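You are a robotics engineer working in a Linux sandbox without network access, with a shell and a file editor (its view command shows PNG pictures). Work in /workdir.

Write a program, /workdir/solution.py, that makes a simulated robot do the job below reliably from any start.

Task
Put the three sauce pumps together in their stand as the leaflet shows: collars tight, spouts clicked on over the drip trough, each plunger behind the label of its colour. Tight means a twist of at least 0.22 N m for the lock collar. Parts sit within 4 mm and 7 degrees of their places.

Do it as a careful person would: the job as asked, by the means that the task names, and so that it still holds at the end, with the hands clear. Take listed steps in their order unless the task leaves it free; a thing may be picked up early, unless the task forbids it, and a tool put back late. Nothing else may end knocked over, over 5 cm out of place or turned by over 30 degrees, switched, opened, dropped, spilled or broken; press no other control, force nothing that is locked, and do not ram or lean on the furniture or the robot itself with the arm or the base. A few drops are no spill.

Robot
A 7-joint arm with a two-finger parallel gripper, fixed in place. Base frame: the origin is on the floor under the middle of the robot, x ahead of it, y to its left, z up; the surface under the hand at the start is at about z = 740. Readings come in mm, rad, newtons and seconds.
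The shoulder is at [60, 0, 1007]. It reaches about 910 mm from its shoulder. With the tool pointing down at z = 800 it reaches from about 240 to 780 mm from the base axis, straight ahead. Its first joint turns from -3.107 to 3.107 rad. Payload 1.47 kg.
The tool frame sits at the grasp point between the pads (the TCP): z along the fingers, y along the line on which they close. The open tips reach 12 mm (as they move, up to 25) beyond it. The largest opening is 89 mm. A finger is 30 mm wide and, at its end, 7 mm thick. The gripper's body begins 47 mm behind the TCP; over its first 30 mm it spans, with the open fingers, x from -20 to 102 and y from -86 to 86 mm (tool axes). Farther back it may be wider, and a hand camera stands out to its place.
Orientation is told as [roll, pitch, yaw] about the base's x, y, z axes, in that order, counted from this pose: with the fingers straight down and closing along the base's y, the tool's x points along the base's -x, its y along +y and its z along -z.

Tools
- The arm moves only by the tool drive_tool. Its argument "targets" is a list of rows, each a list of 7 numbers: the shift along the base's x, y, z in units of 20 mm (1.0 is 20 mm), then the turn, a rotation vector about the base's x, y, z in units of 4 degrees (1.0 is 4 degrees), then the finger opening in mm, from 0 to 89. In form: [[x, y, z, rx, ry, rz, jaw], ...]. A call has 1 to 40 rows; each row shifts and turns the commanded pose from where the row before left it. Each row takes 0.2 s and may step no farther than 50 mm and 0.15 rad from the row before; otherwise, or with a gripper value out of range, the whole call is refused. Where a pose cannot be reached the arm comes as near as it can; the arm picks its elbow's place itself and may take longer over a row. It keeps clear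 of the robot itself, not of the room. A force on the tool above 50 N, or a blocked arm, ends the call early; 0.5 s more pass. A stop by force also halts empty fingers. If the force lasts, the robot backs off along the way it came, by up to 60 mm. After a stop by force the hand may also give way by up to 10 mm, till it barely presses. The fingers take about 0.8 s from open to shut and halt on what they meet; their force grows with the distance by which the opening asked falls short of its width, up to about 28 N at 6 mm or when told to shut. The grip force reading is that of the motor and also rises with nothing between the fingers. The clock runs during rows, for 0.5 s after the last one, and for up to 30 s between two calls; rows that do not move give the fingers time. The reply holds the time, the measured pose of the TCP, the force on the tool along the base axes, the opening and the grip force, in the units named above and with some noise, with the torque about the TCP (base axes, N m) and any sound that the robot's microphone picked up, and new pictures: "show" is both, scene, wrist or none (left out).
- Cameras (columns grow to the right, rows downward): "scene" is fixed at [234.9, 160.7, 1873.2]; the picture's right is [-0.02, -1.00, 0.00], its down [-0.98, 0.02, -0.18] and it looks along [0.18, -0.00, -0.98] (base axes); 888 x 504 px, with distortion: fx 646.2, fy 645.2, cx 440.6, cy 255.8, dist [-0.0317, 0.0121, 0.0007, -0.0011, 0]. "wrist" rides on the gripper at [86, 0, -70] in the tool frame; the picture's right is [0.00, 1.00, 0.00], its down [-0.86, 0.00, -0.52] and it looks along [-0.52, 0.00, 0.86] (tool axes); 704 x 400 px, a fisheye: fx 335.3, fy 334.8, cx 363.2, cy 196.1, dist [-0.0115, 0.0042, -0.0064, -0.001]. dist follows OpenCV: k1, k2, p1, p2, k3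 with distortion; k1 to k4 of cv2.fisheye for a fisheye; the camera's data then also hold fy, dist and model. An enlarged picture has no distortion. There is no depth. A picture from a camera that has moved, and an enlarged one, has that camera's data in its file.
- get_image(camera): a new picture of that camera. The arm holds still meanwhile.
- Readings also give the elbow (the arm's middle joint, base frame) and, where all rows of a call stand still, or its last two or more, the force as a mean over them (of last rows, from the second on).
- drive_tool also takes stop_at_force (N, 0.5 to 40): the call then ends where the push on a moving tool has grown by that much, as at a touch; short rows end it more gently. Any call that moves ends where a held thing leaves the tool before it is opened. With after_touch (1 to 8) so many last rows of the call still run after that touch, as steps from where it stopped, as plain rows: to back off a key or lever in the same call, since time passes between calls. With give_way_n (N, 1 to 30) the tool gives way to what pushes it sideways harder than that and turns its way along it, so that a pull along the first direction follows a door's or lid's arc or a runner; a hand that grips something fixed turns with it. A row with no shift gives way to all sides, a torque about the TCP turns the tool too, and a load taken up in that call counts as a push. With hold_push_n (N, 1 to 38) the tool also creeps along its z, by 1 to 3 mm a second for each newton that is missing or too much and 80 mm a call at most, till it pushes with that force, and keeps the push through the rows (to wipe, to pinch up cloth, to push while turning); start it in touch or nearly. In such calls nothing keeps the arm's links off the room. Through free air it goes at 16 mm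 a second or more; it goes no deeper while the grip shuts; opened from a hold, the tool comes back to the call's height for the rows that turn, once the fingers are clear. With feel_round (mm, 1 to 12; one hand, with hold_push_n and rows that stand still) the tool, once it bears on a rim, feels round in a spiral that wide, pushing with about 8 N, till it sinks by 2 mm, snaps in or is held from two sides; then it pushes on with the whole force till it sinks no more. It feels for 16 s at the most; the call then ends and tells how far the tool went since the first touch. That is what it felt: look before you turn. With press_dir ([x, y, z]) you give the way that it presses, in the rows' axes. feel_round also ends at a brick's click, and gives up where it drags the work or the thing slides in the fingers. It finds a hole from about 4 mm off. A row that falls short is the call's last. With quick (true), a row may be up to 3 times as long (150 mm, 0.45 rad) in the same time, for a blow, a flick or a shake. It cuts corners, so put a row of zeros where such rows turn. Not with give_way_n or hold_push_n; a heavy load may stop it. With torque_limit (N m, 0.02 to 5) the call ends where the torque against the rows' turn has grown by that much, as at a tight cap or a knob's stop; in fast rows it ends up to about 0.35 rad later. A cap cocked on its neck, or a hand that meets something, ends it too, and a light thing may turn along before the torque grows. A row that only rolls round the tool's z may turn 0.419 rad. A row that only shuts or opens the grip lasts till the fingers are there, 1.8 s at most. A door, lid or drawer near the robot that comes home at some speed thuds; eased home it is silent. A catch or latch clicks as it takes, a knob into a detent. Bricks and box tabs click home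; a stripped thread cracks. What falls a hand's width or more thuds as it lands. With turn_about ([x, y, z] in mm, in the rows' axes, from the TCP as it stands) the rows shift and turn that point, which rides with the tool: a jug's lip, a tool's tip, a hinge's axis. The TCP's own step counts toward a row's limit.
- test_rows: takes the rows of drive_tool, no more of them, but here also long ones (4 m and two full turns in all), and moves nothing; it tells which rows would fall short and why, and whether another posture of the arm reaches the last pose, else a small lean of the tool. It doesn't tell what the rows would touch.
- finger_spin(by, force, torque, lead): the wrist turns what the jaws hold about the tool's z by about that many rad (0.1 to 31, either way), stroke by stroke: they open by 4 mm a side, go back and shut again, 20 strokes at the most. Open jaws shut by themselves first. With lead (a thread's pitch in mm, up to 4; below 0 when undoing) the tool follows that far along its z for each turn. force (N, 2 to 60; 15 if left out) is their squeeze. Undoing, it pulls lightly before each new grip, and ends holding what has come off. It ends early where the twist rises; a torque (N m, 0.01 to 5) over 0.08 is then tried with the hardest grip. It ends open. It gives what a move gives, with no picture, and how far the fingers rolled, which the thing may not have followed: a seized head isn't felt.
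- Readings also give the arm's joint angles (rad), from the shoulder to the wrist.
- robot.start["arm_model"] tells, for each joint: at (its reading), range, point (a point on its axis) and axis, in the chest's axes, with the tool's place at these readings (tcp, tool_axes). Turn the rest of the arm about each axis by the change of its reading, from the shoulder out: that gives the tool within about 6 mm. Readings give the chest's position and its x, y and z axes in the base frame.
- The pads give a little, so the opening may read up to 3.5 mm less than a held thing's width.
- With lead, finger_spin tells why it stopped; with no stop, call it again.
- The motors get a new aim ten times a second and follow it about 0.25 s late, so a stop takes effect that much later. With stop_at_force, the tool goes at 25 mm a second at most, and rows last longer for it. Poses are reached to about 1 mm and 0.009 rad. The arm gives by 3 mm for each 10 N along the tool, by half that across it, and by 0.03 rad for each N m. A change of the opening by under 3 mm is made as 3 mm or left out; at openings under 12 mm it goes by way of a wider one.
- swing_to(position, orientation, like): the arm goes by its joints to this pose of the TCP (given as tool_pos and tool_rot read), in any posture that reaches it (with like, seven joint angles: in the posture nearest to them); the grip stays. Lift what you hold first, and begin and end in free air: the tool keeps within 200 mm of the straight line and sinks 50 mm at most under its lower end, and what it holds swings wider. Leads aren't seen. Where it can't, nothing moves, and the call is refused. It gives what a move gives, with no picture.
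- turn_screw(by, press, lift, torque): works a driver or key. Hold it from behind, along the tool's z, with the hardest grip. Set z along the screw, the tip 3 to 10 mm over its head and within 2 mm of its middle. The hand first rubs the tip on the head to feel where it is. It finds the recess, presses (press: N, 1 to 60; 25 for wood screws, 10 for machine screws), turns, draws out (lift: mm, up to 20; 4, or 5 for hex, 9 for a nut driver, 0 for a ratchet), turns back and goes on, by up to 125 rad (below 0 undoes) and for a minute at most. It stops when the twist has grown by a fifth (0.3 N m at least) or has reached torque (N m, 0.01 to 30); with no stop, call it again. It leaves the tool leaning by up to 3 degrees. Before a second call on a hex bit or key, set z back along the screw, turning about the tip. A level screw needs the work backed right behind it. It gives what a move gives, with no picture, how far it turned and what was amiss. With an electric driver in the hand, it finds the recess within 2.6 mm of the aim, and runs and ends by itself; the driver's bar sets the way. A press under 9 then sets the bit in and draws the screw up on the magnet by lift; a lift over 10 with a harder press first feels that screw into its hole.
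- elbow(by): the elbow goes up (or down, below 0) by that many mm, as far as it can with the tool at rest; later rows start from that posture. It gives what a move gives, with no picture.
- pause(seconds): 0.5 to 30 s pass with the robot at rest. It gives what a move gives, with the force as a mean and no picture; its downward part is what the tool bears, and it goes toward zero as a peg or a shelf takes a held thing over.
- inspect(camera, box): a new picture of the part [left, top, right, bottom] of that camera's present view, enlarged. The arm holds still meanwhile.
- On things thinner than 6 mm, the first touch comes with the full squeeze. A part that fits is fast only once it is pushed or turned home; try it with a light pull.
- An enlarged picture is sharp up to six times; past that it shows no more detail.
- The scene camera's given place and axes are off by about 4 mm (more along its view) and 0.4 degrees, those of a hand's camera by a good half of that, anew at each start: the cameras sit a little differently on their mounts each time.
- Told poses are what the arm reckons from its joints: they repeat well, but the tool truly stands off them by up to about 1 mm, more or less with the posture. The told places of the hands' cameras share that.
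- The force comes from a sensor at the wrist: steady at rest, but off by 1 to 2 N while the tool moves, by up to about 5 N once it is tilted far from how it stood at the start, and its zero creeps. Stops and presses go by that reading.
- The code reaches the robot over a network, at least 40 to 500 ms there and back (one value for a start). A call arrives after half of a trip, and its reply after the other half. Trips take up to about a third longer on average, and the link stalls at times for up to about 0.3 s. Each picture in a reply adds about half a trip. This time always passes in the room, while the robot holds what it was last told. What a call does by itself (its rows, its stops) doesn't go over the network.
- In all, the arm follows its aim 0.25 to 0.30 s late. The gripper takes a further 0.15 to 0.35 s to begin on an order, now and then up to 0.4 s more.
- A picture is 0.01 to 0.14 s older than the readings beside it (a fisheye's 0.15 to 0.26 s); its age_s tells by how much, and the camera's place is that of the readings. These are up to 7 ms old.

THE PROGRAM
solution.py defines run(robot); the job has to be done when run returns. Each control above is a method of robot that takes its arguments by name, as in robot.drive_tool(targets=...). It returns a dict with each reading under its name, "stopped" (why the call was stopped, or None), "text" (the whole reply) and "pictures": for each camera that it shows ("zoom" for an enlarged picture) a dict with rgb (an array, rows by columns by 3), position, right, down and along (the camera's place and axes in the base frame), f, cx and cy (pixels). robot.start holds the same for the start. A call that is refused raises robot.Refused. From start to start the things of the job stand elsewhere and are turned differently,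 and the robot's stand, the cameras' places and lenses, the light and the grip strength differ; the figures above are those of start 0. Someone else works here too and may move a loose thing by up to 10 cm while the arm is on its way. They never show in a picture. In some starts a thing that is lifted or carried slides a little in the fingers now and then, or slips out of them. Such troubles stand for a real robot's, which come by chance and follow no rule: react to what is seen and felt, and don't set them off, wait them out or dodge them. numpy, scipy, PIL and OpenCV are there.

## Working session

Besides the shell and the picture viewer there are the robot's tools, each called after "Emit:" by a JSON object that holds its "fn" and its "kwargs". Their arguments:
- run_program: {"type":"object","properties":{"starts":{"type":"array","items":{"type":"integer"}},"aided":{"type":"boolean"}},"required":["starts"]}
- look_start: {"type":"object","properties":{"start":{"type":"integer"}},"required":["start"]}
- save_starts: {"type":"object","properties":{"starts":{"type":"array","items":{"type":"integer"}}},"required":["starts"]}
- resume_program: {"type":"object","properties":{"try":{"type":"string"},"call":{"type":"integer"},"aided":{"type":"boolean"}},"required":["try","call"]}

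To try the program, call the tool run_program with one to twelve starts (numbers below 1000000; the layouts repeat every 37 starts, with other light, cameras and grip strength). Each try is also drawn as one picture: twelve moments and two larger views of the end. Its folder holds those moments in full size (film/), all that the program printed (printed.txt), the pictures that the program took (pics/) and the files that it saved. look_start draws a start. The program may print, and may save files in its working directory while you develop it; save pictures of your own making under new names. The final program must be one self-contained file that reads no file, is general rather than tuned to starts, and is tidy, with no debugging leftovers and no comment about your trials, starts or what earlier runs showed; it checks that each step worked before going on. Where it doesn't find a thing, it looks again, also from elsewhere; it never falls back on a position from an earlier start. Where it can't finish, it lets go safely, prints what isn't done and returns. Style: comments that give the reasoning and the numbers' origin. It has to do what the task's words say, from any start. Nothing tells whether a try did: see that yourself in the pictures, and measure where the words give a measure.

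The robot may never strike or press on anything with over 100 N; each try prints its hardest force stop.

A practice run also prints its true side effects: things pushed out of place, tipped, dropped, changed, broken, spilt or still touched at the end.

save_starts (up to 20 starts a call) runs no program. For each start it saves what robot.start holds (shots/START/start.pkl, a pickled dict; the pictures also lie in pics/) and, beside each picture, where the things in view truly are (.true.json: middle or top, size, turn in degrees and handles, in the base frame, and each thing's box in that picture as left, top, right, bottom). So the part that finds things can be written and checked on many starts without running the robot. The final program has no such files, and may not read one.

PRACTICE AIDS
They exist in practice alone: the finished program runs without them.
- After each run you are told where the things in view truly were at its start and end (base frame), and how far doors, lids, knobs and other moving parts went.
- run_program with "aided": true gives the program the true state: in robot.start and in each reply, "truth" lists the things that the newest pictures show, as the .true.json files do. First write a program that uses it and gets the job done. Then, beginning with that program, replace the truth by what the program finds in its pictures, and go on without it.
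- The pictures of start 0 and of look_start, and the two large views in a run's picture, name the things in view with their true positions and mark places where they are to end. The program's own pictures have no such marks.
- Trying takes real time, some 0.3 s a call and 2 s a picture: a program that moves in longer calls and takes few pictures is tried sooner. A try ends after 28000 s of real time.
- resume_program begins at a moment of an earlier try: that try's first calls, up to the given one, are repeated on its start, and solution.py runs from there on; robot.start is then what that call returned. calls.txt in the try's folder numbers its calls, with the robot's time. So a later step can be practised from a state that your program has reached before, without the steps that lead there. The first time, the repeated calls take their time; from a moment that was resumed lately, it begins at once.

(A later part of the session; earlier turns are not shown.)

```bash
cd /workdir && wc -l src/*.py && cat src/10_geometry.py src/15_debug.py src/20_shapes.py
```

```text
   138 src/10_geometry.py
    46 src/15_debug.py
   269 src/20_shapes.py
   162 src/30_vision.py
   140 src/35_search.py
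   325 src/40_world.py
   137 src/50_arm.py
   372 src/55_plan.py
   139 src/60_worker.py
   431 src/70_job.py
  2159 total
import functools
import itertools

import cv2
import numpy as np
from scipy.spatial import ConvexHull
from scipy.spatial.transform import Rotation

# ---------------------------------------------------------------------------------------------
# Geometry. Lengths are in mm, and a pose is a 4 x 4 matrix in the base frame unless said so.
# ---------------------------------------------------------------------------------------------

X, Y, Z = np.eye(3)
DOWN = np.diag([-1.0, 1.0, -1.0])       # the tool's axes when it reads [0, 0, 0]
inv, norm, rad = np.linalg.inv, np.linalg.norm, np.radians


def unit(v):
    return v / np.maximum(norm(v, axis=-1, keepdims=True), 1e-9)


def turn(axis, degrees=None):
    """Rotation matrix of a rotation vector, or of an axis and an angle in degrees."""
    vector = np.asarray(axis, float) * (1.0 if degrees is None else rad(degrees))
    return cv2.Rodrigues(vector)[0]


def rotvec(R):
    return Rotation.from_matrix(R).as_rotvec()


def swing(a, b):
    """The smallest rotation that takes direction a to direction b."""
    c = np.cross(a, b)
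    return turn(unit(c) * np.arctan2(norm(c), np.dot(a, b)))


def angle(a, b):
    return np.degrees(np.arctan2(norm(np.cross(a, b)), np.dot(a, b)))


def pose(p=(0, 0, 0), R=np.eye(3)):
    T = np.eye(4)
    T[:3, :3], T[:3, 3] = R, p
    return T


def nudge(v):
    """Pose of a small shift v[:3] and turn v[3:]."""
    return pose(v[:3], turn(v[3:]))


def shifted(T, d):
    return pose(T[:3, 3] + d, T[:3, :3])


def apply(T, points):
    return np.asarray(points, float) @ T[:3, :3].T + T[:3, 3]


def heading(v):
    return np.degrees(np.arctan2(v[1], v[0]))


def wrap(degrees):
    return (degrees + 180.0) % 360.0 - 180.0


class Solid:
    """A box, or a cylinder about its own z, for clearances and for what hides what."""

    def __init__(self, T, half, is_round=False):
        self.T, self.half, self.is_round = T, np.asarray(half, float), is_round

    def at(self, T):
        return Solid(T @ self.T, self.half, self.is_round)

    @property
    def top(self):
        return self.T[2, 3] + np.abs(self.T[2, :3]) @ self.half

    def local(self, points):
        return (points - self.T[:3, 3]) @ self.T[:3, :3]

    def distance(self, points):
        """From the surface to each point; below 0 inside."""
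        x, y, z = np.moveaxis(np.abs(self.local(points)), -1, 0)
        if self.is_round:
            beyond = np.hypot(x, y) - self.half[0], z - self.half[2]
        else:
            beyond = x - self.half[0], y - self.half[1], z - self.half[2]
        return (np.sqrt(sum(np.maximum(d, 0) ** 2 for d in beyond))
                + np.minimum(functools.reduce(np.maximum, beyond), 0))

    def skin(self, step=12.0):
        """Points on the surface, about that far apart."""
        ticks = [np.linspace(-h, h, 2 + int(2 * h / step)) for h in self.half]
        if self.is_round:
            points = [(self.half[0] * np.cos(a), self.half[0] * np.sin(a), z)
                      for a in rad(np.arange(0, 360, 30)) for z in ticks[2]]
        else:
            points = np.array(list(itertools.product(*ticks)))
            points = points[(np.abs(points) > self.half - 1e-6).any(1)]
        return apply(self.T, points)

    def hides(self, points, eye, grow):
        """Which of the points lie behind this solid, grown by that much, as seen from the eye."""
        o = self.local(eye)
        d = self.local(points) - o
        d[np.abs(d) < 1e-9] = 1e-9
        half = np.maximum(self.half + grow, 0.05)
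        a, b = (-half - o) / d, (half - o) / d
        first = functools.reduce(np.maximum, np.minimum(a, b).T)
        last = functools.reduce(np.minimum, np.maximum(a, b).T)
        if self.is_round:
            dd, od = (d[:, :2] ** 2).sum(1), d[:, :2] @ o[:2]
            square = od ** 2 - dd * (o[:2] @ o[:2] - half[0] ** 2)
            root = np.sqrt(np.maximum(square, 0))
            first = np.maximum(first, (-od - root) / dd)
            last = np.minimum(last, (-od + root) / dd)
        return (first < last) & (first < 1) & (last > 0)


def box(x, y, z):
    """Solid between the given (low, high) bounds."""
    low, high = np.array([x, y, z], float).T
    return Solid(pose((low + high) / 2), np.abs(high - low) / 2)


def cylinder(a, b, radius):
    a, b = np.asarray(a, float), np.asarray(b, float)
    return Solid(pose((a + b) / 2, swing(Z, unit(b - a))), (radius, radius, norm(b - a) / 2), True)


def distance(solids, points):
    return functools.reduce(np.minimum, (s.distance(points) for s in solids),
                            np.full(points.shape[:-1], 1e4))

import pickle, time #DBG
LOG = {"on": True, "looks": [], "t": 0.0, "n": 0, "skip": set(), "loose": False, "drop": 0.0, "armed": None, "only": None} #DBG
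def log(*items): #DBG
    if LOG["on"]: print("[%.0f p%d]" % (LOG["t"], LOG["n"]), *[np.round(x, 1).tolist() if isinstance(x, np.ndarray) else round(float(x), 2) if isinstance(x, (float, np.floating)) else x for x in items], file=open("log.txt", "a") if LOG["on"] is True else None, flush=True) #DBG
def keep_look(self): #DBG
    LOG["n"] += 1 #DBG
    LOG["looks"].append(dict(tool=self.arm.T, jaw=self.arm.width, fix=self.fix, white=self.world.white, table=self.world.table, truth=LOG.get("truth"), things=[(t.shape.name, t.T, t.colour, t.seat is not None, t is self.world.held) for t in self.world.things])) #DBG
    pickle.dump(LOG["looks"], open("looks.pkl", "wb")) #DBG
class Dropper: #DBG
    def __init__(self, robot): #DBG
        self.robot = robot #DBG
    def __getattr__(self, name): #DBG
        return getattr(self.robot, name) #DBG
    def inspect(self, **k): #DBG
        reply = self.robot.inspect(**k); LOG["truth"] = reply.get("truth"); return reply #DBG
    def drive_tool(self, targets, **k): #DBG
        n = LOG["armed"] #DBG
        if n is None or k: return self.robot.drive_tool(targets=targets, **k) #DBG
        if n >= len(targets): #DBG
            LOG["armed"] -= len(targets); return self.robot.drive_tool(targets=targets, **k) #DBG
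        LOG["armed"] = None; jaw = targets[0][6] #DBG
        tail = (targets[n:n + 3] + [[0.0] * 7] * 3)[:3] #DBG
        self.robot.drive_tool(targets=targets[:n] + [r[:6] + [min(89.0, jaw + 30)] for r in tail][:40 - n]) #DBG
        self.robot.drive_tool(targets=[[0.0] * 6 + [min(89.0, jaw + 30)]] * 2) #DBG
        reply = dict(self.robot.drive_tool(targets=[[0.0] * 6 + [jaw]] * 3)); reply["stopped"] = "DROPPED: left the tool" #DBG
        return reply #DBG
def dev_robot(robot): #DBG
    if "truth" not in robot.start: return robot #DBG
    LOG.update(DEV); LOG["rng"] = np.random.default_rng(int(abs(robot.start["pictures"]["scene"]["position"][0]) * 1000) + DEV["seed"]); LOG["dropped"] = {} #DBG
    return Dropper(robot) #DBG
def arm_drop(job, thing): #DBG
    LOG["armed"] = None #DBG
    if LOG["drop"] and job.errand.seat.final: #DBG
        key = thing.shape.name, len([t for t in job.world.of(thing.shape) if t.seat]) #DBG
        if key not in LOG["dropped"] and (LOG["only"] is None or thing.shape.name in LOG["only"]): #DBG
            LOG["dropped"][key] = True #DBG
            if LOG["rng"].random() < LOG["drop"]: LOG["armed"] = int(LOG["rng"].integers(0, 20)); log("will drop at row", LOG["armed"]) #DBG
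def dev_work(job): #DBG
    while LOG["drop"]: #DBG
        try: return job.work() #DBG
        except Stuck as reason: #DBG
            log("STUCK, skipping", reason); job.withdraw(); job.setbacks = 0; job.suspects = []; LOG["armed"] = None #DBG
            seats = job.open_seats() #DBG
            if not seats: return #DBG
            LOG["skip"].add(seats[0].shape.name); COUNTS[seats[0].shape] = len(job.world.of(seats[0].shape)) #DBG
DEV = {"drop": 0.4, "loose": True, "seed": 1} #DBG

# ---------------------------------------------------------------------------------------------
# The parts, measured on enlarged pictures. Each has its origin in the middle of its foot, z up
# and x toward the back of the stand, as it will sit there.
# ---------------------------------------------------------------------------------------------

def line(a, b, sign=0, step=2.5):
    """Edge points: place, direction, and sign (1: brighter on the left, seen from above)."""
    a, b = np.asarray(a, float), np.asarray(b, float)
    n = max(1, round(norm(b - a) / step))
    places = a + (np.arange(n)[:, None] + 0.5) / n * (b - a)
    return np.column_stack([places, np.tile([*unit(b - a), sign], (n, 1))])


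def ring(radius, z, x=0.0, y=0.0, sign=0, step=2.0, arc=(0, 360)):
    n = max(2, round(rad(arc[1] - arc[0]) * radius / step))
    a = rad(arc[0] + (np.arange(n) + 0.5) / n * (arc[1] - arc[0]))
    c, s, one = np.cos(a), np.sin(a), np.ones(n)
    return np.column_stack([x + radius * c, y + radius * s, z * one, -s, c, 0 * one, sign * one])


def outline(length, width, z, corner=0.0, x=0.0, y=0.0, sign=0, step=2.5):
    """A level rectangle with rounded corners; sign 1 means that it is brighter inside."""
    edges = []
    for k, (a, b) in enumerate([(length / 2, width / 2), (width / 2, length / 2)] * 2):
        side = line((a, corner - b, z), (a, b - corner, z), sign, step)
        if corner:
            side = np.vstack([side, ring(corner, z, a - corner, b - corner, sign, step, (0, 90))])
        R = turn(Z, 90 * k)
        edges.append(np.column_stack([side[:, :3] @ R.T + [x, y, 0], side[:, 3:6] @ R.T, side[:, 6]]))
    return np.vstack(edges)


def slim_outline(length, width, z, sign):
    """The outline of something long in y, with more points on its ends: only they place it in y."""
    sides, ends = (outline(length, width, z, 5, sign=sign, step=step) for step in (4.0, 1.3))
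    return np.vstack([sides[np.abs(sides[:, 3]) < 0.1], ends[np.abs(ends[:, 3]) > 0.1]])


def uprights(length, width, z, x=0.0, step=2.0):
    return np.vstack([line((x + i * length / 2, j * width / 2, z[0]),
                           (x + i * length / 2, j * width / 2, z[1]), step=step)
                      for i in (-1, 1) for j in (-1, 1)])


def rod(a, b, radius, far_radius=None):
    """Points along a round piece: place, direction, radius, and how the radius grows."""
    points = line(a, b, step=2.0 if far_radius is None else 0.8)[:, :6]
    slope = 0.0 if far_radius is None else (far_radius - radius) / norm(np.subtract(b, a))
    radii = radius + slope * norm(points[:, :3] - a, axis=1)
    return np.column_stack([points, radii, slope + 0 * radii])


def bend(x, z, start):
    """The spout's tube on a quarter turn of 12 mm radius about (x, z), as three short rods."""
    places = [(x + 12 * np.cos(a), 0, z + 12 * np.sin(a)) for a in rad(start + np.arange(0, 91, 30))]
    return [(a, b, 5) for a, b in zip(places, places[1:])]


def spots(x, y, z):
    return np.array(list(itertools.product(*map(np.atleast_1d, (x, y, z)))), float)


class Shape:
    """What a thing looks like and what room it takes.

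    edges: its fixed edges. fine: those that show only from near. skyline: those that show only
    against the background. rods: round pieces, whose outline depends on the viewpoint; if `boxy`,
    they are just its rounded corners. tone, paint: its colour, and points that show it. par: the
    share of its edges that a good picture shows. period: the turn about its z after which it looks
    the same (0 if round). fallen: the other ways in which it can come to rest.
    """

    def __init__(self, name, solids, edges, tone, paint, par, fine=(), skyline=(), rods=(),
                 boxy=False, period=360, fallen=()):
        self.name, self.solids, self.par, self.boxy = name, solids, par, boxy
        self.edges, self.fine, self.skyline = (np.vstack([np.zeros((0, 7)), *e])
                                               for e in (edges, fine, skyline))
        self.tone, self.paint, self.period = tone, paint, period
        self.rods = np.vstack([np.zeros((0, 8)), *(rod(*r) for r in rods)])
        self.skin = np.vstack([s.skin() for s in solids])
        self.middle = (self.skin.min(0) + self.skin.max(0)) / 2
        self.radius = norm(self.skin - self.middle, axis=1).max()
        self.likes = np.array([pose(R=turn(Z, a)) for a in range(0, 360, period or 15)])
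        self.rests = [self.laid(R) for R in [np.eye(3), *fallen]]

    def laid(self, R):
        """The pose so turned that has the middle over the origin and the lowest point at z = 0."""
        return pose((*(-R @ self.middle)[:2], -(self.skin @ R[2]).min()), R)

    def leanings(self):
        """All other ways up, about 22 degrees apart, for a part that leans on something."""
        ups = [rest[2, :3] for rest in self.rests]
        for tilt in np.arange(22.5, 180, 22.5):
            for way in np.linspace(0, 360, 4 * round(4 * np.sin(rad(tilt))), endpoint=False):
                up = turn(Z, way) @ turn(Y, tilt) @ Z
                if (self.likes[:, :3, :3] @ up @ np.transpose(ups)).max() < np.cos(rad(12)):
                    ups.append(up)
        return [self.laid(swing(up, Z)) for up in ups[len(self.rests):]]

    def at(self, T):
        return [s.at(T) for s in self.solids]

    def edges_from(self, eye, near=False):
        axis, along, radius, slope = np.split(self.rods, [3, 6, 7], axis=1)
        ahead = ((eye - axis) * along).sum(1, keepdims=True)
        out = eye - axis - ahead * along
        cos = np.clip((radius + slope * ahead) / (norm(out, axis=1, keepdims=True) + 1e-9), -1, 1)
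        toward, aside = unit(out) * cos, np.cross(along, unit(out)) * np.sqrt(1 - cos ** 2)
        outlines = []
        for side in (toward - aside, toward + aside):
            real = (side * axis > 0)[:, :2].all(1) if self.boxy else np.abs(cos[:, 0]) < 0.9
            outlines.append(np.column_stack([axis + radius * side, unit(along + slope * side),
                                             0 * radius])[real])
        beyond = np.cross(self.skyline[:, 3:6], eye - self.skyline[:, :3])[:, 2] > 0
        edges = np.vstack([self.edges, self.fine[:None if near else 0], self.skyline[beyond], *outlines])
        return edges[:, :3], edges[:, 3:6], edges[:, 6]


TABLE, MAT = 740.0, 8.0                 # the table's height and the thickness of its two mats
PITCH = 90.0                            # between the stand's three bays
BAYS = (PITCH, 0.0, -PITCH)
LABELS = [spots([-39.6, -31.4], y + np.linspace(-33, 33, 6), 38) for y in BAYS]
STAND = Shape(
    "stand",
    [box((-113, 113), (-140, 140), (0, 9))]
    + [box(x, (-134.5, 134.5), (0, 38)) for x in ((-41.5, -29.7), (99.7, 111.5))]
    + [box((-41.5, 111.5), (k * a, k * b), (0, 38))
       for a, b in ((32.2, 57.8), (122.2, 134.5)) for k in (-1, 1)],
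    [outline(11, 76, 38, x=-35.5, y=y) for y in BAYS]
    + [outline(153, 269, 38, x=35)] + [outline(129.4, 64.4, 38, x=35, y=y) for y in BAYS],
    "coloured", np.vstack(LABELS), 0.65)
SLAT = 8.08                             # between the slats of the trough's grate
TROUGH = Shape(
    "drip trough",
    [box((-20, 20), (-125, 125), (0, 20))],
    [slim_outline(40, 250, 0, -1)] + [line((-12, y + 2.1 * k, 20), (12, y + 2.1 * k, 20), -k, step=12)
                                      for y in SLAT * (np.arange(30) - 14.5) for k in (-1, 1)],
    "dark", spots([-13, 13], [-120, -112, -60, 0, 60, 112, 120], 15), 0.84, period=180,
    skyline=[slim_outline(40, 250, 19.7, -1)],
    fine=[slim_outline(39.4, 249.4, 20, 1)],
    fallen=[turn(Y, 90), turn(Y, 180)])
JAR = Shape(
    "jar",
    [box((-60, 60), (y - 1.25, y + 1.25), (0, 110)) for y in (-26.75, 26.75)]
    + [box((x - 1.25, x + 1.25), (-28, 28), (0, 110)) for x in (-58.75, 58.75)]
    + [box((-60, 60), (-28, 28), (0, 3))],
    [outline(120, 56, 110, 7, sign=1), outline(115, 51, 110, 4.5, sign=-1), outline(120, 56, 0, 7)],
    "pale", spots([-48, -16, 16, 48], [-18, 18], [15, 100]), 0.75, period=180, boxy=True,
    rods=[((x, y, 4), (x, y, 106), 7) for x in (-53, 53) for y in (-21, 21)],
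    fallen=[turn(X, 90), turn(Y, 90), turn(X, 180)])
NECK, PORT = 18.0, -40.0                # where they are along the lid
LID = Shape(
    "lid",
    [box((-62, 62), (-30, 30), (8, 16)), box((-57, 57), (-25, 25), (0, 8)),
     cylinder((NECK, 0, 16), (NECK, 0, 27), 16), box((PORT - 5, PORT + 5), (-5, 5), (16, 25))],
    [ring(15.7, 27, NECK, sign=1), ring(13.4, 27, NECK, sign=-1), outline(124, 60, 8.7, 8, sign=-1),
     outline(10, 10, 16, x=PORT, sign=-1, step=1.5), ring(13, 0, NECK)],
    "dark", spots([-55, -25, 0, 25, 55], [-24, 24], 12), 0.78,
    skyline=[outline(124, 60, 15.3, 8, sign=-1)],
    fine=[outline(122.6, 58.6, 16, 7.3, sign=1), outline(10, 10, 24, x=PORT, step=1.5),
          uprights(10, 10, (16.5, 23.5), PORT, 1.5)],
    fallen=[turn(Y, 182)])
BARREL = Shape(
    "barrel",
    [cylinder((0, 0, 22), (0, 0, 129), 12), cylinder((0, 0, 113), (0, 0, 116), 16),
     cylinder((0, 0, 17), (0, 0, 22), 8), cylinder((0, 0, 0), (0, 0, 17), 4.3)],
    [ring(12, 129, step=1.5), ring(7.2, 129, sign=-1, step=1.2), ring(16, 116), ring(16, 113, step=3),
     ring(4.3, 0, step=0.8)],
    "pale", np.vstack([ring(10, 127, step=7)[:, :3], ring(8, 100, step=12)[:, :3]]), 0.83, period=0,
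    rods=[((0, 0, 24), (0, 0, 112), 12), ((0, 0, 117), (0, 0, 128), 12), ((0, 0, 1), (0, 0, 11), 4.3),
          ((0, 0, 13), (0, 0, 21.5), 5, 11.3)],
    fallen=[turn(Y, 87.5)])
COLLAR = Shape(
    "collar",
    [cylinder((0, 0, 0), (0, 0, 16), 22.8)],
    [ring(22.3, 16), ring(13.2, 16, step=1.0), ring(22.3, 0)],
    "pale", ring(18, 15, step=8)[:, :3], 0.88, period=0, rods=[((0, 0, 1), (0, 0, 15), 22.5)],
    fallen=[turn(Y, 90), turn(Y, 180)])
SPOUT = Shape(
    "spout",
    [box((-10, 10), (-10, 10), (0, 28)), cylinder((0, 0, 28), (0, 0, 52), 5),
     cylinder((-2, 0, 54), (-72, 0, 54), 5), cylinder((-74, 0, 38), (-74, 0, 52), 5)],
    [outline(20, 20, 28, step=1.3), outline(20, 20, 0), uprights(20, 20, (1, 27))],
    "pale", np.vstack([spots([-7, 7], [-7, 7], [8, 25]), spots([-15, -30, -45, -60], 0, 54)]), 0.85,
    rods=[((0, 0, 30), (0, 0, 42), 5), *bend(-12, 42, 0), ((-12, 0, 54), (-62, 0, 54), 5),
          *bend(-62, 42, 90), ((-74, 0, 38), (-74, 0, 42), 5)],
    fallen=[turn(Y, -29), turn(X, 93), turn(X, -93)])
PLUNGER = Shape(
    "plunger",
    [cylinder((0, 0, 80), (0, 0, 91), 17), cylinder((0, 0, 50), (0, 0, 80), 9.7),
     cylinder((0, 0, 0), (0, 0, 50), 6.5)],
    [ring(16.8, 90, step=1.5), ring(16.8, 80, step=1.5), ring(6.4, 0, step=1.0)],
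    "coloured", np.vstack([ring(12, 86, step=8)[:, :3], ring(5, 86, step=8)[:, :3]]), 0.8, period=0,
    rods=[((0, 0, 2), (0, 0, 48), 6.4), ((0, 0, 80), (0, 0, 90), 16.8)], fallen=[turn(Y, 82.5)])

# Things that are only in the way: two mats, one of them with holders, the leaflet and a basket.
HOLDERS = [(x, y, r, top) for x, r, top in ((122, 15.5, 59), (68, 10.5, 43)) for y in (101, 39, -23)]
PEGS = [(14, y, 5, 17) for y in (101, 39, -23)]
TRAY = Shape(
    "tray",
    [box((-150, 150), (-129, 129), (0, MAT))]
    + [cylinder((x, y, MAT), (x, y, top), r) for x, y, r, top in HOLDERS + PEGS],
    [outline(299, 258, MAT, sign=-1)] + [ring(r, top, x, y) for x, y, r, top in HOLDERS],
    "teal", spots(np.linspace(-140, 140, 5), [-66, 8, 70, 122], MAT), 0.6)
PLAIN_MAT = Shape(
    "mat",
    [box((-149, 149), (-130, 130), (0, MAT))],
    [outline(298, 260, MAT, sign=-1)],
    "teal", spots(np.linspace(-140, 140, 7), np.linspace(-122, 122, 7), MAT), 0.5, period=180)
LEAN = turn(Y, 30)
LEAFLET = Shape(
    "leaflet",
    [box((0, 4), (-210, 210), (0, 310)).at(pose(R=LEAN)), box((0, 185), (-210, 210), (0, 4)),
     box((90, 170), (-170, 170), (0, 160))],
    [line(LEAN @ (0, -201, z), LEAN @ (0, 201, z), step=5) for z in (16, 102.5, 189.5)]
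    + [line(LEAN @ (0, y, z - 2), LEAN @ (0, y, z + 2), step=1)
       for y in (-201, -100.5, 0, 100.5, 201) for z in (40, 75, 125, 165) if z > 100 or y % 201 == 0],
    "pale", spots(0, np.linspace(-190, 190, 7), [12, 100]) @ LEAN.T, 0.75)
BASKET = Shape(
    "basket",
    [box((-145, 145), (-110, 110), (0, 88))],
    [outline(288, 218, 88, 20, sign=1, step=4), outline(280, 210, 88, 16, sign=-1, step=4)],
    "pale", outline(284, 214, 88, 18, step=50)[:, :3], 0.75, period=180)


# ---------------------------------------------------------------------------------------------
# The hand, in the tool frame.
# ---------------------------------------------------------------------------------------------

OPEN = 89.0
CAMERA = pose((86, 0, -70), np.array([[0, -0.856, -0.517], [1, 0, 0], [0, -0.517, 0.856]]))


def tip(jaw):
    """How far the finger tips reach beyond the TCP. They swing on links of 55 mm, which gives
    the stated 12 mm when open and 25 mm at the most."""
    return np.sqrt(55.0 ** 2 - (jaw / 2 - 9.0) ** 2) - 30.0


def hand_solids(jaw):
    """What the hand hides from its own camera."""
    end, solids = tip(jaw), [box((-22, 22), (-52, 52), (-150, -45))]
    for side in (-1, 1):
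        solids += [box((-15, 15), (side * jaw / 2, side * (jaw / 2 + 7)), (end - 40, end)),
                   box((-10, 10), (side * jaw / 2, side * (jaw / 2 + 14)), (end - 40, end - 14)),
                   box((-16, 16), (side * (jaw / 2 - 8), side * (jaw / 2 + 34)), (end - 80, end - 40))]
    return solids


def hand_balls(jaw):
    """The hand and wrist as balls (x, y, z, radius); the first FINGER_BALLS are the fingers."""
    end, half = tip(jaw), jaw / 2
    fingers = [(x, half + 3.5, end - z, 3.5) for x in (-11.5, -4, 4, 11.5)
               for z in (3.5, 11, 19, 27, 35)]
    fingers += [(x, half + 9.5, end - z, 4) for x in (-6, 6) for z in (19, 27, 35)]
    links = [(x, half + y, end - z, 8) for x in (-8, 8)
             for y, z in ((10, 47), (18, 57), (26, 67), (33, 80), (0, 56))]
    body = [(0, y, -67, 20) for y in (-33, -16, 0, 16, 33)]
    body += [(0, y, z, r) for y in (-22, 22) for z, r in ((-90, 30), (-115, 36))]
    body += [(0, 0, z, 48) for z in (-150, -185, -220, -255)]
    body += [(86, 0, -70, 23), (68, 0, -92, 10), (54, 0, -106, 10)]
    both = np.array([1, -1, 1, 1])
    return np.vstack([fingers, fingers * both, links, links * both, body])


FINGER_BALLS = 52
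```

```bash
cd /workdir && cat src/30_vision.py src/35_search.py
```

```text
# ---------------------------------------------------------------------------------------------
# Vision: pictures, and the fitting of a shape's edges to them.
# ---------------------------------------------------------------------------------------------

class View:
    """One picture of the hand camera. `fix` corrects the camera's told place on its mount."""

    def __init__(self, picture, fix, tool=None, jaw=None):
        axes = np.column_stack([picture[k] for k in ("right", "down", "along")])
        self.told = pose(picture["position"], Rotation.from_matrix(axes).as_matrix())
        self.camera = self.told @ fix
        self.tool, self.jaw = tool, jaw
        self.focal = np.array([picture["f"], picture.get("fy", picture["f"])])
        self.centre = np.array([picture["cx"], picture["cy"]]) - 0.5    # to pixel centres
        self.fisheye = np.array(picture["dist"]) if picture.get("model") == "fisheye" else None
        self.rgb = cv2.GaussianBlur(np.asarray(picture["rgb"], np.float32), (0, 0), 0.8)
        self.hand = [] if tool is None else [s.at(tool) for s in hand_solids(jaw)]

    @property
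    def eye(self):
        return self.camera[:3, 3]

    def project(self, points, camera=None):
        camera = self.camera if camera is None else camera
        p = (points - camera[:3, 3]) @ camera[:3, :3]
        if self.fisheye is None:
            return p[..., :2] / np.maximum(p[..., 2:], 1.0) * self.focal + self.centre
        r = norm(p[..., :2], axis=-1, keepdims=True) + 1e-9
        t = np.minimum(np.arctan2(r, p[..., 2:]), 1.3)
        t = t * (1 + sum(k * t ** (2 * i + 2) for i, k in enumerate(self.fisheye)))
        return p[..., :2] / r * t * self.focal + self.centre

    def within(self, pixels, border=4):
        height, width = self.rgb.shape[:2]
        return ((pixels > border) & (pixels < [width - 1 - border, height - 1 - border])).all(-1)

    def shows(self, points, own=(), others=()):
        """Which points are in the picture and not hidden. A part's own solids are shrunk so that
        they spare its edges; the others are grown, as their outlines would pass for its edges."""
        seen = self.within(self.project(points))
        for solids, grow in ((own, -0.7), (self.hand, 1.0), (others, 0.7)):
            for s in solids:
                seen &= ~s.hides(points, self.eye, grow)
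        return seen

    def sees(self, shape, T, others):
        """Whether enough is in sight to judge by: over a quarter of the edges that the shape turns
        to the camera, or 120 edge points of a large one."""
        points = apply(T, shape.edges_from(apply(inv(T), self.eye))[0])
        facing = ~np.any([s.hides(points, self.eye, -0.7) for s in shape.at(T)], axis=0)
        return self.shows(points[facing], (), others).sum() > min(0.27 * facing.sum(), 120)

    def sample(self, image, pixels):
        flat = pixels.astype(np.float32).reshape(-1, pixels.shape[-2], 2)
        values = cv2.remap(image, flat[..., 0], flat[..., 1], cv2.INTER_LINEAR,
                           borderMode=cv2.BORDER_REPLICATE)
        return values.reshape(pixels.shape[:-1] + image.shape[2:])


class Traces:
    """The edges that a picture has across each visible edge point of a shape, within `reach`."""

    def __init__(self, view, camera, shape, T, reach, others):
        self.view = view
        eye = apply(inv(T), view.eye)
        points, along, signs = shape.edges_from(eye, view.focal[0] / norm(eye - shape.middle) > 1.6)
        world = apply(T, points)
        seen = view.shows(world, shape.at(T), others)
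        self.pixels = view.project(world, camera)
        step = view.project(apply(T, points + along), camera) - self.pixels
        self.scale = view.focal[0] / norm(world - view.eye, axis=1)       # pixels in a mm
        seen &= norm(step, axis=1) > 0.25 * self.scale                    # not seen end-on
        self.points, self.pixels, self.scale = points[seen], self.pixels[seen], self.scale[seen]
        self.count = len(self.points)
        if not self.count:
            return
        step, signs = step[seen], signs[seen] * (eye[2] > self.points[:, 2])
        self.normal = unit(step) @ [[0, -1], [1, 0]]
        n = int(np.ceil(reach * np.median(self.scale) / 0.7)) + 3
        across = np.arange(-n, n + 1) * 0.7
        lines = self.pixels[:, None] + across[:, None] * self.normal[:, None]
        profile = np.mean([view.sample(view.rgb, lines + k * step[:, None])
                           for k in (-0.9, -0.3, 0.3, 0.9)], axis=0)
        slope = (profile[:, 2:] - profile[:, :-2]) / 1.4
        size = norm(slope, axis=-1)
        before, here, after = size[:, :-2], size[:, 1:-1], size[:, 2:]
        peak = (here > before) & (here >= after)
        peak &= signs[:, None] * slope[:, 1:-1].sum(-1) >= 0
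        bend = np.minimum(before - 2 * here + after, -1e-9)
        offsets = across[2:-2] + 0.7 * np.clip(0.5 * (before - after) / bend, -0.5, 0.5)
        # As a share of the brightness an edge is as strong on the black lid as on the white jar.
        # Grain gives slopes of about 0.005 a pixel and a plain edge 0.05 or more.
        contrast = here / (profile[:, 2:-2].mean(-1) + 25.0)
        strength = peak * contrast ** 2 / (contrast ** 2 + 0.025 ** 2)
        best = np.argsort(-strength, axis=1)[:, :8]
        self.offsets = np.take_along_axis(offsets, best, 1) / self.scale[:, None]
        self.strength = np.take_along_axis(strength, best, 1)

    def shift(self, T, camera):
        """How far (mm) each point would move across its edge."""
        moved = self.view.project(apply(T, self.points), camera) - self.pixels
        return (moved * self.normal).sum(1) / self.scale

    def nearest(self, shift, spread):
        """For each point so moved: how far off its likeliest edge lies, and how far to trust it."""
        gaps = self.offsets - shift[:, None]
        spread = np.maximum(spread, 0.8 / self.scale)[:, None]
        trust = self.strength * np.exp(-0.5 * (gaps / spread) ** 2)
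        best = np.arange(self.count), trust.argmax(1)
        return gaps[best], trust[best]


def fit(shape, T, views, slack, reach=3.0, others=(), frame=None, sway=0.0, mount=None):
    """Move pose T till the shape's edges lie on those of the pictures. Gives the pose, and for
    each visible edge point how well the pictures bear it out, from 0 to 1.

    slack: how far T may be off (3 shifts in mm, 3 turns in degrees) along the axes of `frame`,
    by default the base's axes at the shape's middle. sway: how far (degrees) each picture may be
    off on its own, as the arm's errors differ with its posture. mount: the slack of the camera on
    its mount; the views' cameras are then corrected too.
    """
    frame = pose(apply(T, shape.middle)) if frame is None else frame
    local = inv(frame) @ T
    slack = np.vstack([slack, np.zeros(6) if mount is None else mount]
                      + [(0, 0, 0, sway, sway, 0)] * len(views)) * [1, 1, 1, *rad([1] * 3)]
    free = slack > 0
    steps = np.eye(slack.size)[free.ravel()].reshape(-1, *slack.shape)
    prior, v = np.diag(slack[free] ** -2.0), np.zeros(slack.shape)

    def placed(v):
        return frame @ nudge(v[0]) @ local

    def camera(v, k):
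        return views[k].camera @ nudge(v[1] + v[2 + k])

    for spreads in ([reach, reach * 0.7, reach * 0.5], [min(reach * 0.4, 1.2), 0.8, 0.6],
                    [0.5, 0.4, 0.3]):
        traces = []
        for k, view in enumerate(views):
            t = Traces(view, camera(v, k), shape, placed(v), 2.2 * spreads[0], others)
            if t.count:
                traces.append((t, np.column_stack([
                    t.shift(placed(v + d * 1e-4), camera(v + d * 1e-4, k)) / 1e-4
                    if d[[0, 1, 2 + k]].any() else np.zeros(t.count) for d in steps])))
        if sum(t.count for t, _ in traces) < 12:
            return T, np.zeros(1)
        change = np.zeros(len(steps))
        for spread in np.repeat(spreads, 3):
            H, g = prior, -prior @ (v[free] + change)
            for t, J in traces:
                gaps, trust = t.nearest(J @ change, spread)
                # Neighbouring points err alike, so a picture counts as 40 measurements of 0.3 mm.
                w = trust * 40.0 / max(t.count, 60) / max(0.3, spread, 0.6 / t.scale.mean()) ** 2
                H, g = H + (J.T * w) @ J, g + (J.T * w) @ gaps
            change += np.linalg.solve(H, g)
        v[free] += change
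    if mount is not None:
        for view in views:
            view.camera = view.camera @ nudge(v[1])
    return placed(v), np.concatenate([t.nearest(J @ change, 0.6)[1] for t, J in traces])


# ---------------------------------------------------------------------------------------------
# Finding things: their colours, and a search for their outlines in a picture from above.
# ---------------------------------------------------------------------------------------------

def table_white(views):
    """The table's colour, which tells the light's brightness and cast: it is most of what is
    bright and nearly grey."""
    rgb = np.concatenate([view.rgb[::8, ::8].reshape(-1, 3) for view in views])
    rgb = rgb[(np.ptp(rgb, axis=1) < 0.3 * rgb.max(1)) & (rgb.max(1) < 253)]
    return np.median(rgb[rgb[:, 1] >= 0.75 * np.percentile(rgb[:, 1], 90)], axis=0)


def has_tone(rgb, tone):
    """For colours relative to the table's. The mats have half as much red as green, and even the
    brown knob has 1.5 times as much red as blue; the lids are a third as bright as the table."""
    r, g, b = np.moveaxis(rgb + 0.04, -1, 0)
    teal, coloured = g > 1.3 * r, r > 1.3 * b
    grey = ~teal & ~coloured
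    return {"teal": teal, "coloured": coloured & (r > 0.2),
            "dark": grey & (g < 0.6), "pale": grey & (g > 0.3)}[tone]


COLOURS = {"red": 0.03, "brown": 0.32, "yellow": 0.8}      # their hues, in rising order


def hue(rgb):
    """Where green lies between blue and red, in the most coloured third of the samples. Highlights
    and white print add the same to all three, which leaves this as it is."""
    r, g, b = np.median(rgb[np.argsort(rgb[:, 2] - rgb[:, 0])[:1 + len(rgb) // 3]], axis=0)
    return (g - b) / max(r - b, 0.01)


def total(maps):
    """Sum of maps that go up to 10: 25 of them fit in a byte, which adds up fastest."""
    return sum(functools.reduce(np.add, maps[k:k + 25]).astype(np.float32)
               for k in range(0, len(maps), 25))


class Chart:
    """A picture laid flat on the table, about a point, as maps of edges by direction and of tones.
    What is higher up looks the same there, only enlarged about the point under the camera."""

    BINS, UNSEEN = 24, 5

    def __init__(self, view, white, centre, radius):
        self.view, self.eye = view, view.eye
        self.cell = max(0.8, (self.eye[2] - TABLE) / view.focal[0])
        ticks = np.arange(-radius, radius, self.cell)
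        self.corner, self.size = np.asarray(centre[:2]) - radius, 2 * radius
        grid = np.dstack(np.broadcast_arrays(centre[0] + ticks, centre[1] + ticks[:, None], TABLE))
        pixels = view.project(grid)
        self.coarse = grid[2::5, 2::5].copy()
        rgb = view.sample(view.rgb, pixels)
        self.rgb, log = rgb / white.astype(np.float32), np.log(rgb + 25.0)
        dx, dy = (cv2.Sobel(log, -1, *order, scale=1 / 8) for order in ((1, 0), (0, 1)))
        xx, yy, xy = (dx * dx).sum(2), (dy * dy).sum(2), (dx * dy).sum(2)
        across = 0.5 * np.arctan2(2 * xy, xx - yy)
        across += np.pi * (np.cos(across) * dx.sum(2) + np.sin(across) * dy.sum(2) < 0)
        self.across, self.strength = across, (xx + yy) / (xx + yy + 0.02 ** 2)
        self.seen, self.maps = None, {}

    def covers(self, point):
        return np.abs(point[:2] - self.corner - self.size / 2).max() < self.size / 2

    def map(self, key):
        """How well each place suits a tone, or an edge (direction, signed or not), from 0 to 10."""
        if key not in self.maps:
            if isinstance(key, str):
                image = has_tone(self.rgb, key)
            else:
                cos = np.cos(self.across - np.float32(key[0] * 2 * np.pi / self.BINS))
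                image = self.strength * np.square(np.square(np.maximum(cos, 0) if key[1] else cos)) ** 2
            self.maps[key] = np.where(self.seen, 10.4 * image, self.UNSEEN).astype(np.uint8)
        return self.maps[key]

    def layer(self, key, z, cell, border):
        """That map for things at height z, on a grid of this cell with a border round it."""
        image = self.map(key)
        gain = (self.eye[2] - TABLE) / (self.eye[2] - z)
        if not isinstance(key, str):
            image = cv2.dilate(image, np.ones((1 + 2 * round(0.6 * cell / self.cell),) * 2, np.uint8))
        start = self.eye[:2] + (self.corner - border * cell - self.eye[:2]) * gain - self.corner
        M = np.column_stack([np.eye(2) * cell * gain, start]) / self.cell
        size = int(self.size / cell) + 2 * border
        return cv2.warpAffine(image, M, (size, size), borderValue=self.UNSEEN,
                              flags=cv2.INTER_LINEAR | cv2.WARP_INVERSE_MAP)

    def search(self, shape, poses, known, most):
        """The likeliest places and turns of the shape in each of these poses, with scores. What the
        known solids cover is blanked, so that their edges are not found a second time."""
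        seen = self.view.shows(self.coarse.reshape(-1, 3), others=known).astype(np.uint8)
        self.seen = cv2.resize(seen.reshape(self.coarse.shape[:2]), self.across.shape) > 0
        found = [lead for T in poses for lead in self.slide(shape, T, most)]
        self.maps.clear()
        return found

    def slide(self, shape, T, most):
        """Try the shape in pose T at every place and turn."""
        above = np.array([0.0, 0.0, 1e5])
        points, along, signs = shape.edges_from(apply(inv(T), above))
        points, along, signs = apply(T, points), along @ T[:3, :3].T, signs * (T[2, 2] > 0.9)
        # An upright edge has no direction of its own when seen from above.
        keep = (np.abs(along[:, 2]) < 0.9) & ~np.any(
            [s.hides(points, above, -0.7) for s in shape.at(T)], axis=0)
        across = np.arctan2(along[:, 1], along[:, 0]) + np.where(signs < 0, -1, 1) * np.pi / 2
        # Take up to 80 points, and more of the rare directions: short ends tell as much as long sides.
        kind = np.round(across * 8 / np.pi).astype(int) % 8
        share = np.cumsum(keep / np.sqrt(np.bincount(kind, keep)[kind] + 1))
        keep = np.unique(np.searchsorted(share, np.linspace(0.005, 0.995, 80) * share[-1]))
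        across = across[keep]
        points = np.vstack([points[keep], apply(T, shape.paint)])
        reach = norm(points[:, :2], axis=1).max()
        cell = np.clip(reach / 35, 1.5, 2.5)
        border, size = int(reach / cell) + 2, int(self.size / cell)
        period = shape.period if abs(T[2, 2]) > 0.999 else 360
        yaws = np.arange(0, max(period, 1), np.degrees(1.6 * cell / reach))
        layers, best, best_yaw = {}, *np.zeros((2, size, size), np.float32)
        heights = (np.round(points[:, 2] / 4) * 4).tolist()
        for yaw in yaws:
            cells = np.round(points @ turn(Z, yaw).T[:, :2] / cell).astype(int) + border
            bins = np.round((across + rad(yaw)) * self.BINS / 2 / np.pi).astype(int)
            keys = [(k % self.BINS, True) if sign else (k % (self.BINS // 2), False)
                    for k, sign in zip(bins.tolist(), signs[keep])] + [shape.tone] * len(shape.paint)
            pieces = []
            for key, (i, j), z in zip(keys, cells.tolist(), heights):
                if (key, z) not in layers:
                    layers[key, z] = self.layer(key, z, cell, border)
                pieces.append(layers[key, z][j:j + size, i:i + size])
            score = total(pieces[:len(keep)]) * total(pieces[len(keep):])
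            best_yaw[score > best] = yaw
            np.maximum(best, score, out=best)
        best /= 100 * len(keep) * len(shape.paint)
        found = []
        while len(found) < most and best.max() > 0.31:
            j, i = np.unravel_index(best.argmax(), best.shape)
            place = (*(self.corner + cell * np.array([i, j])), 0)
            found.append((best[j, i], pose(place, turn(Z, best_yaw[j, i])) @ T))
            cv2.circle(best, (int(i), int(j)), int(max(15, reach / 4) / cell), 0, -1)
        return found
```

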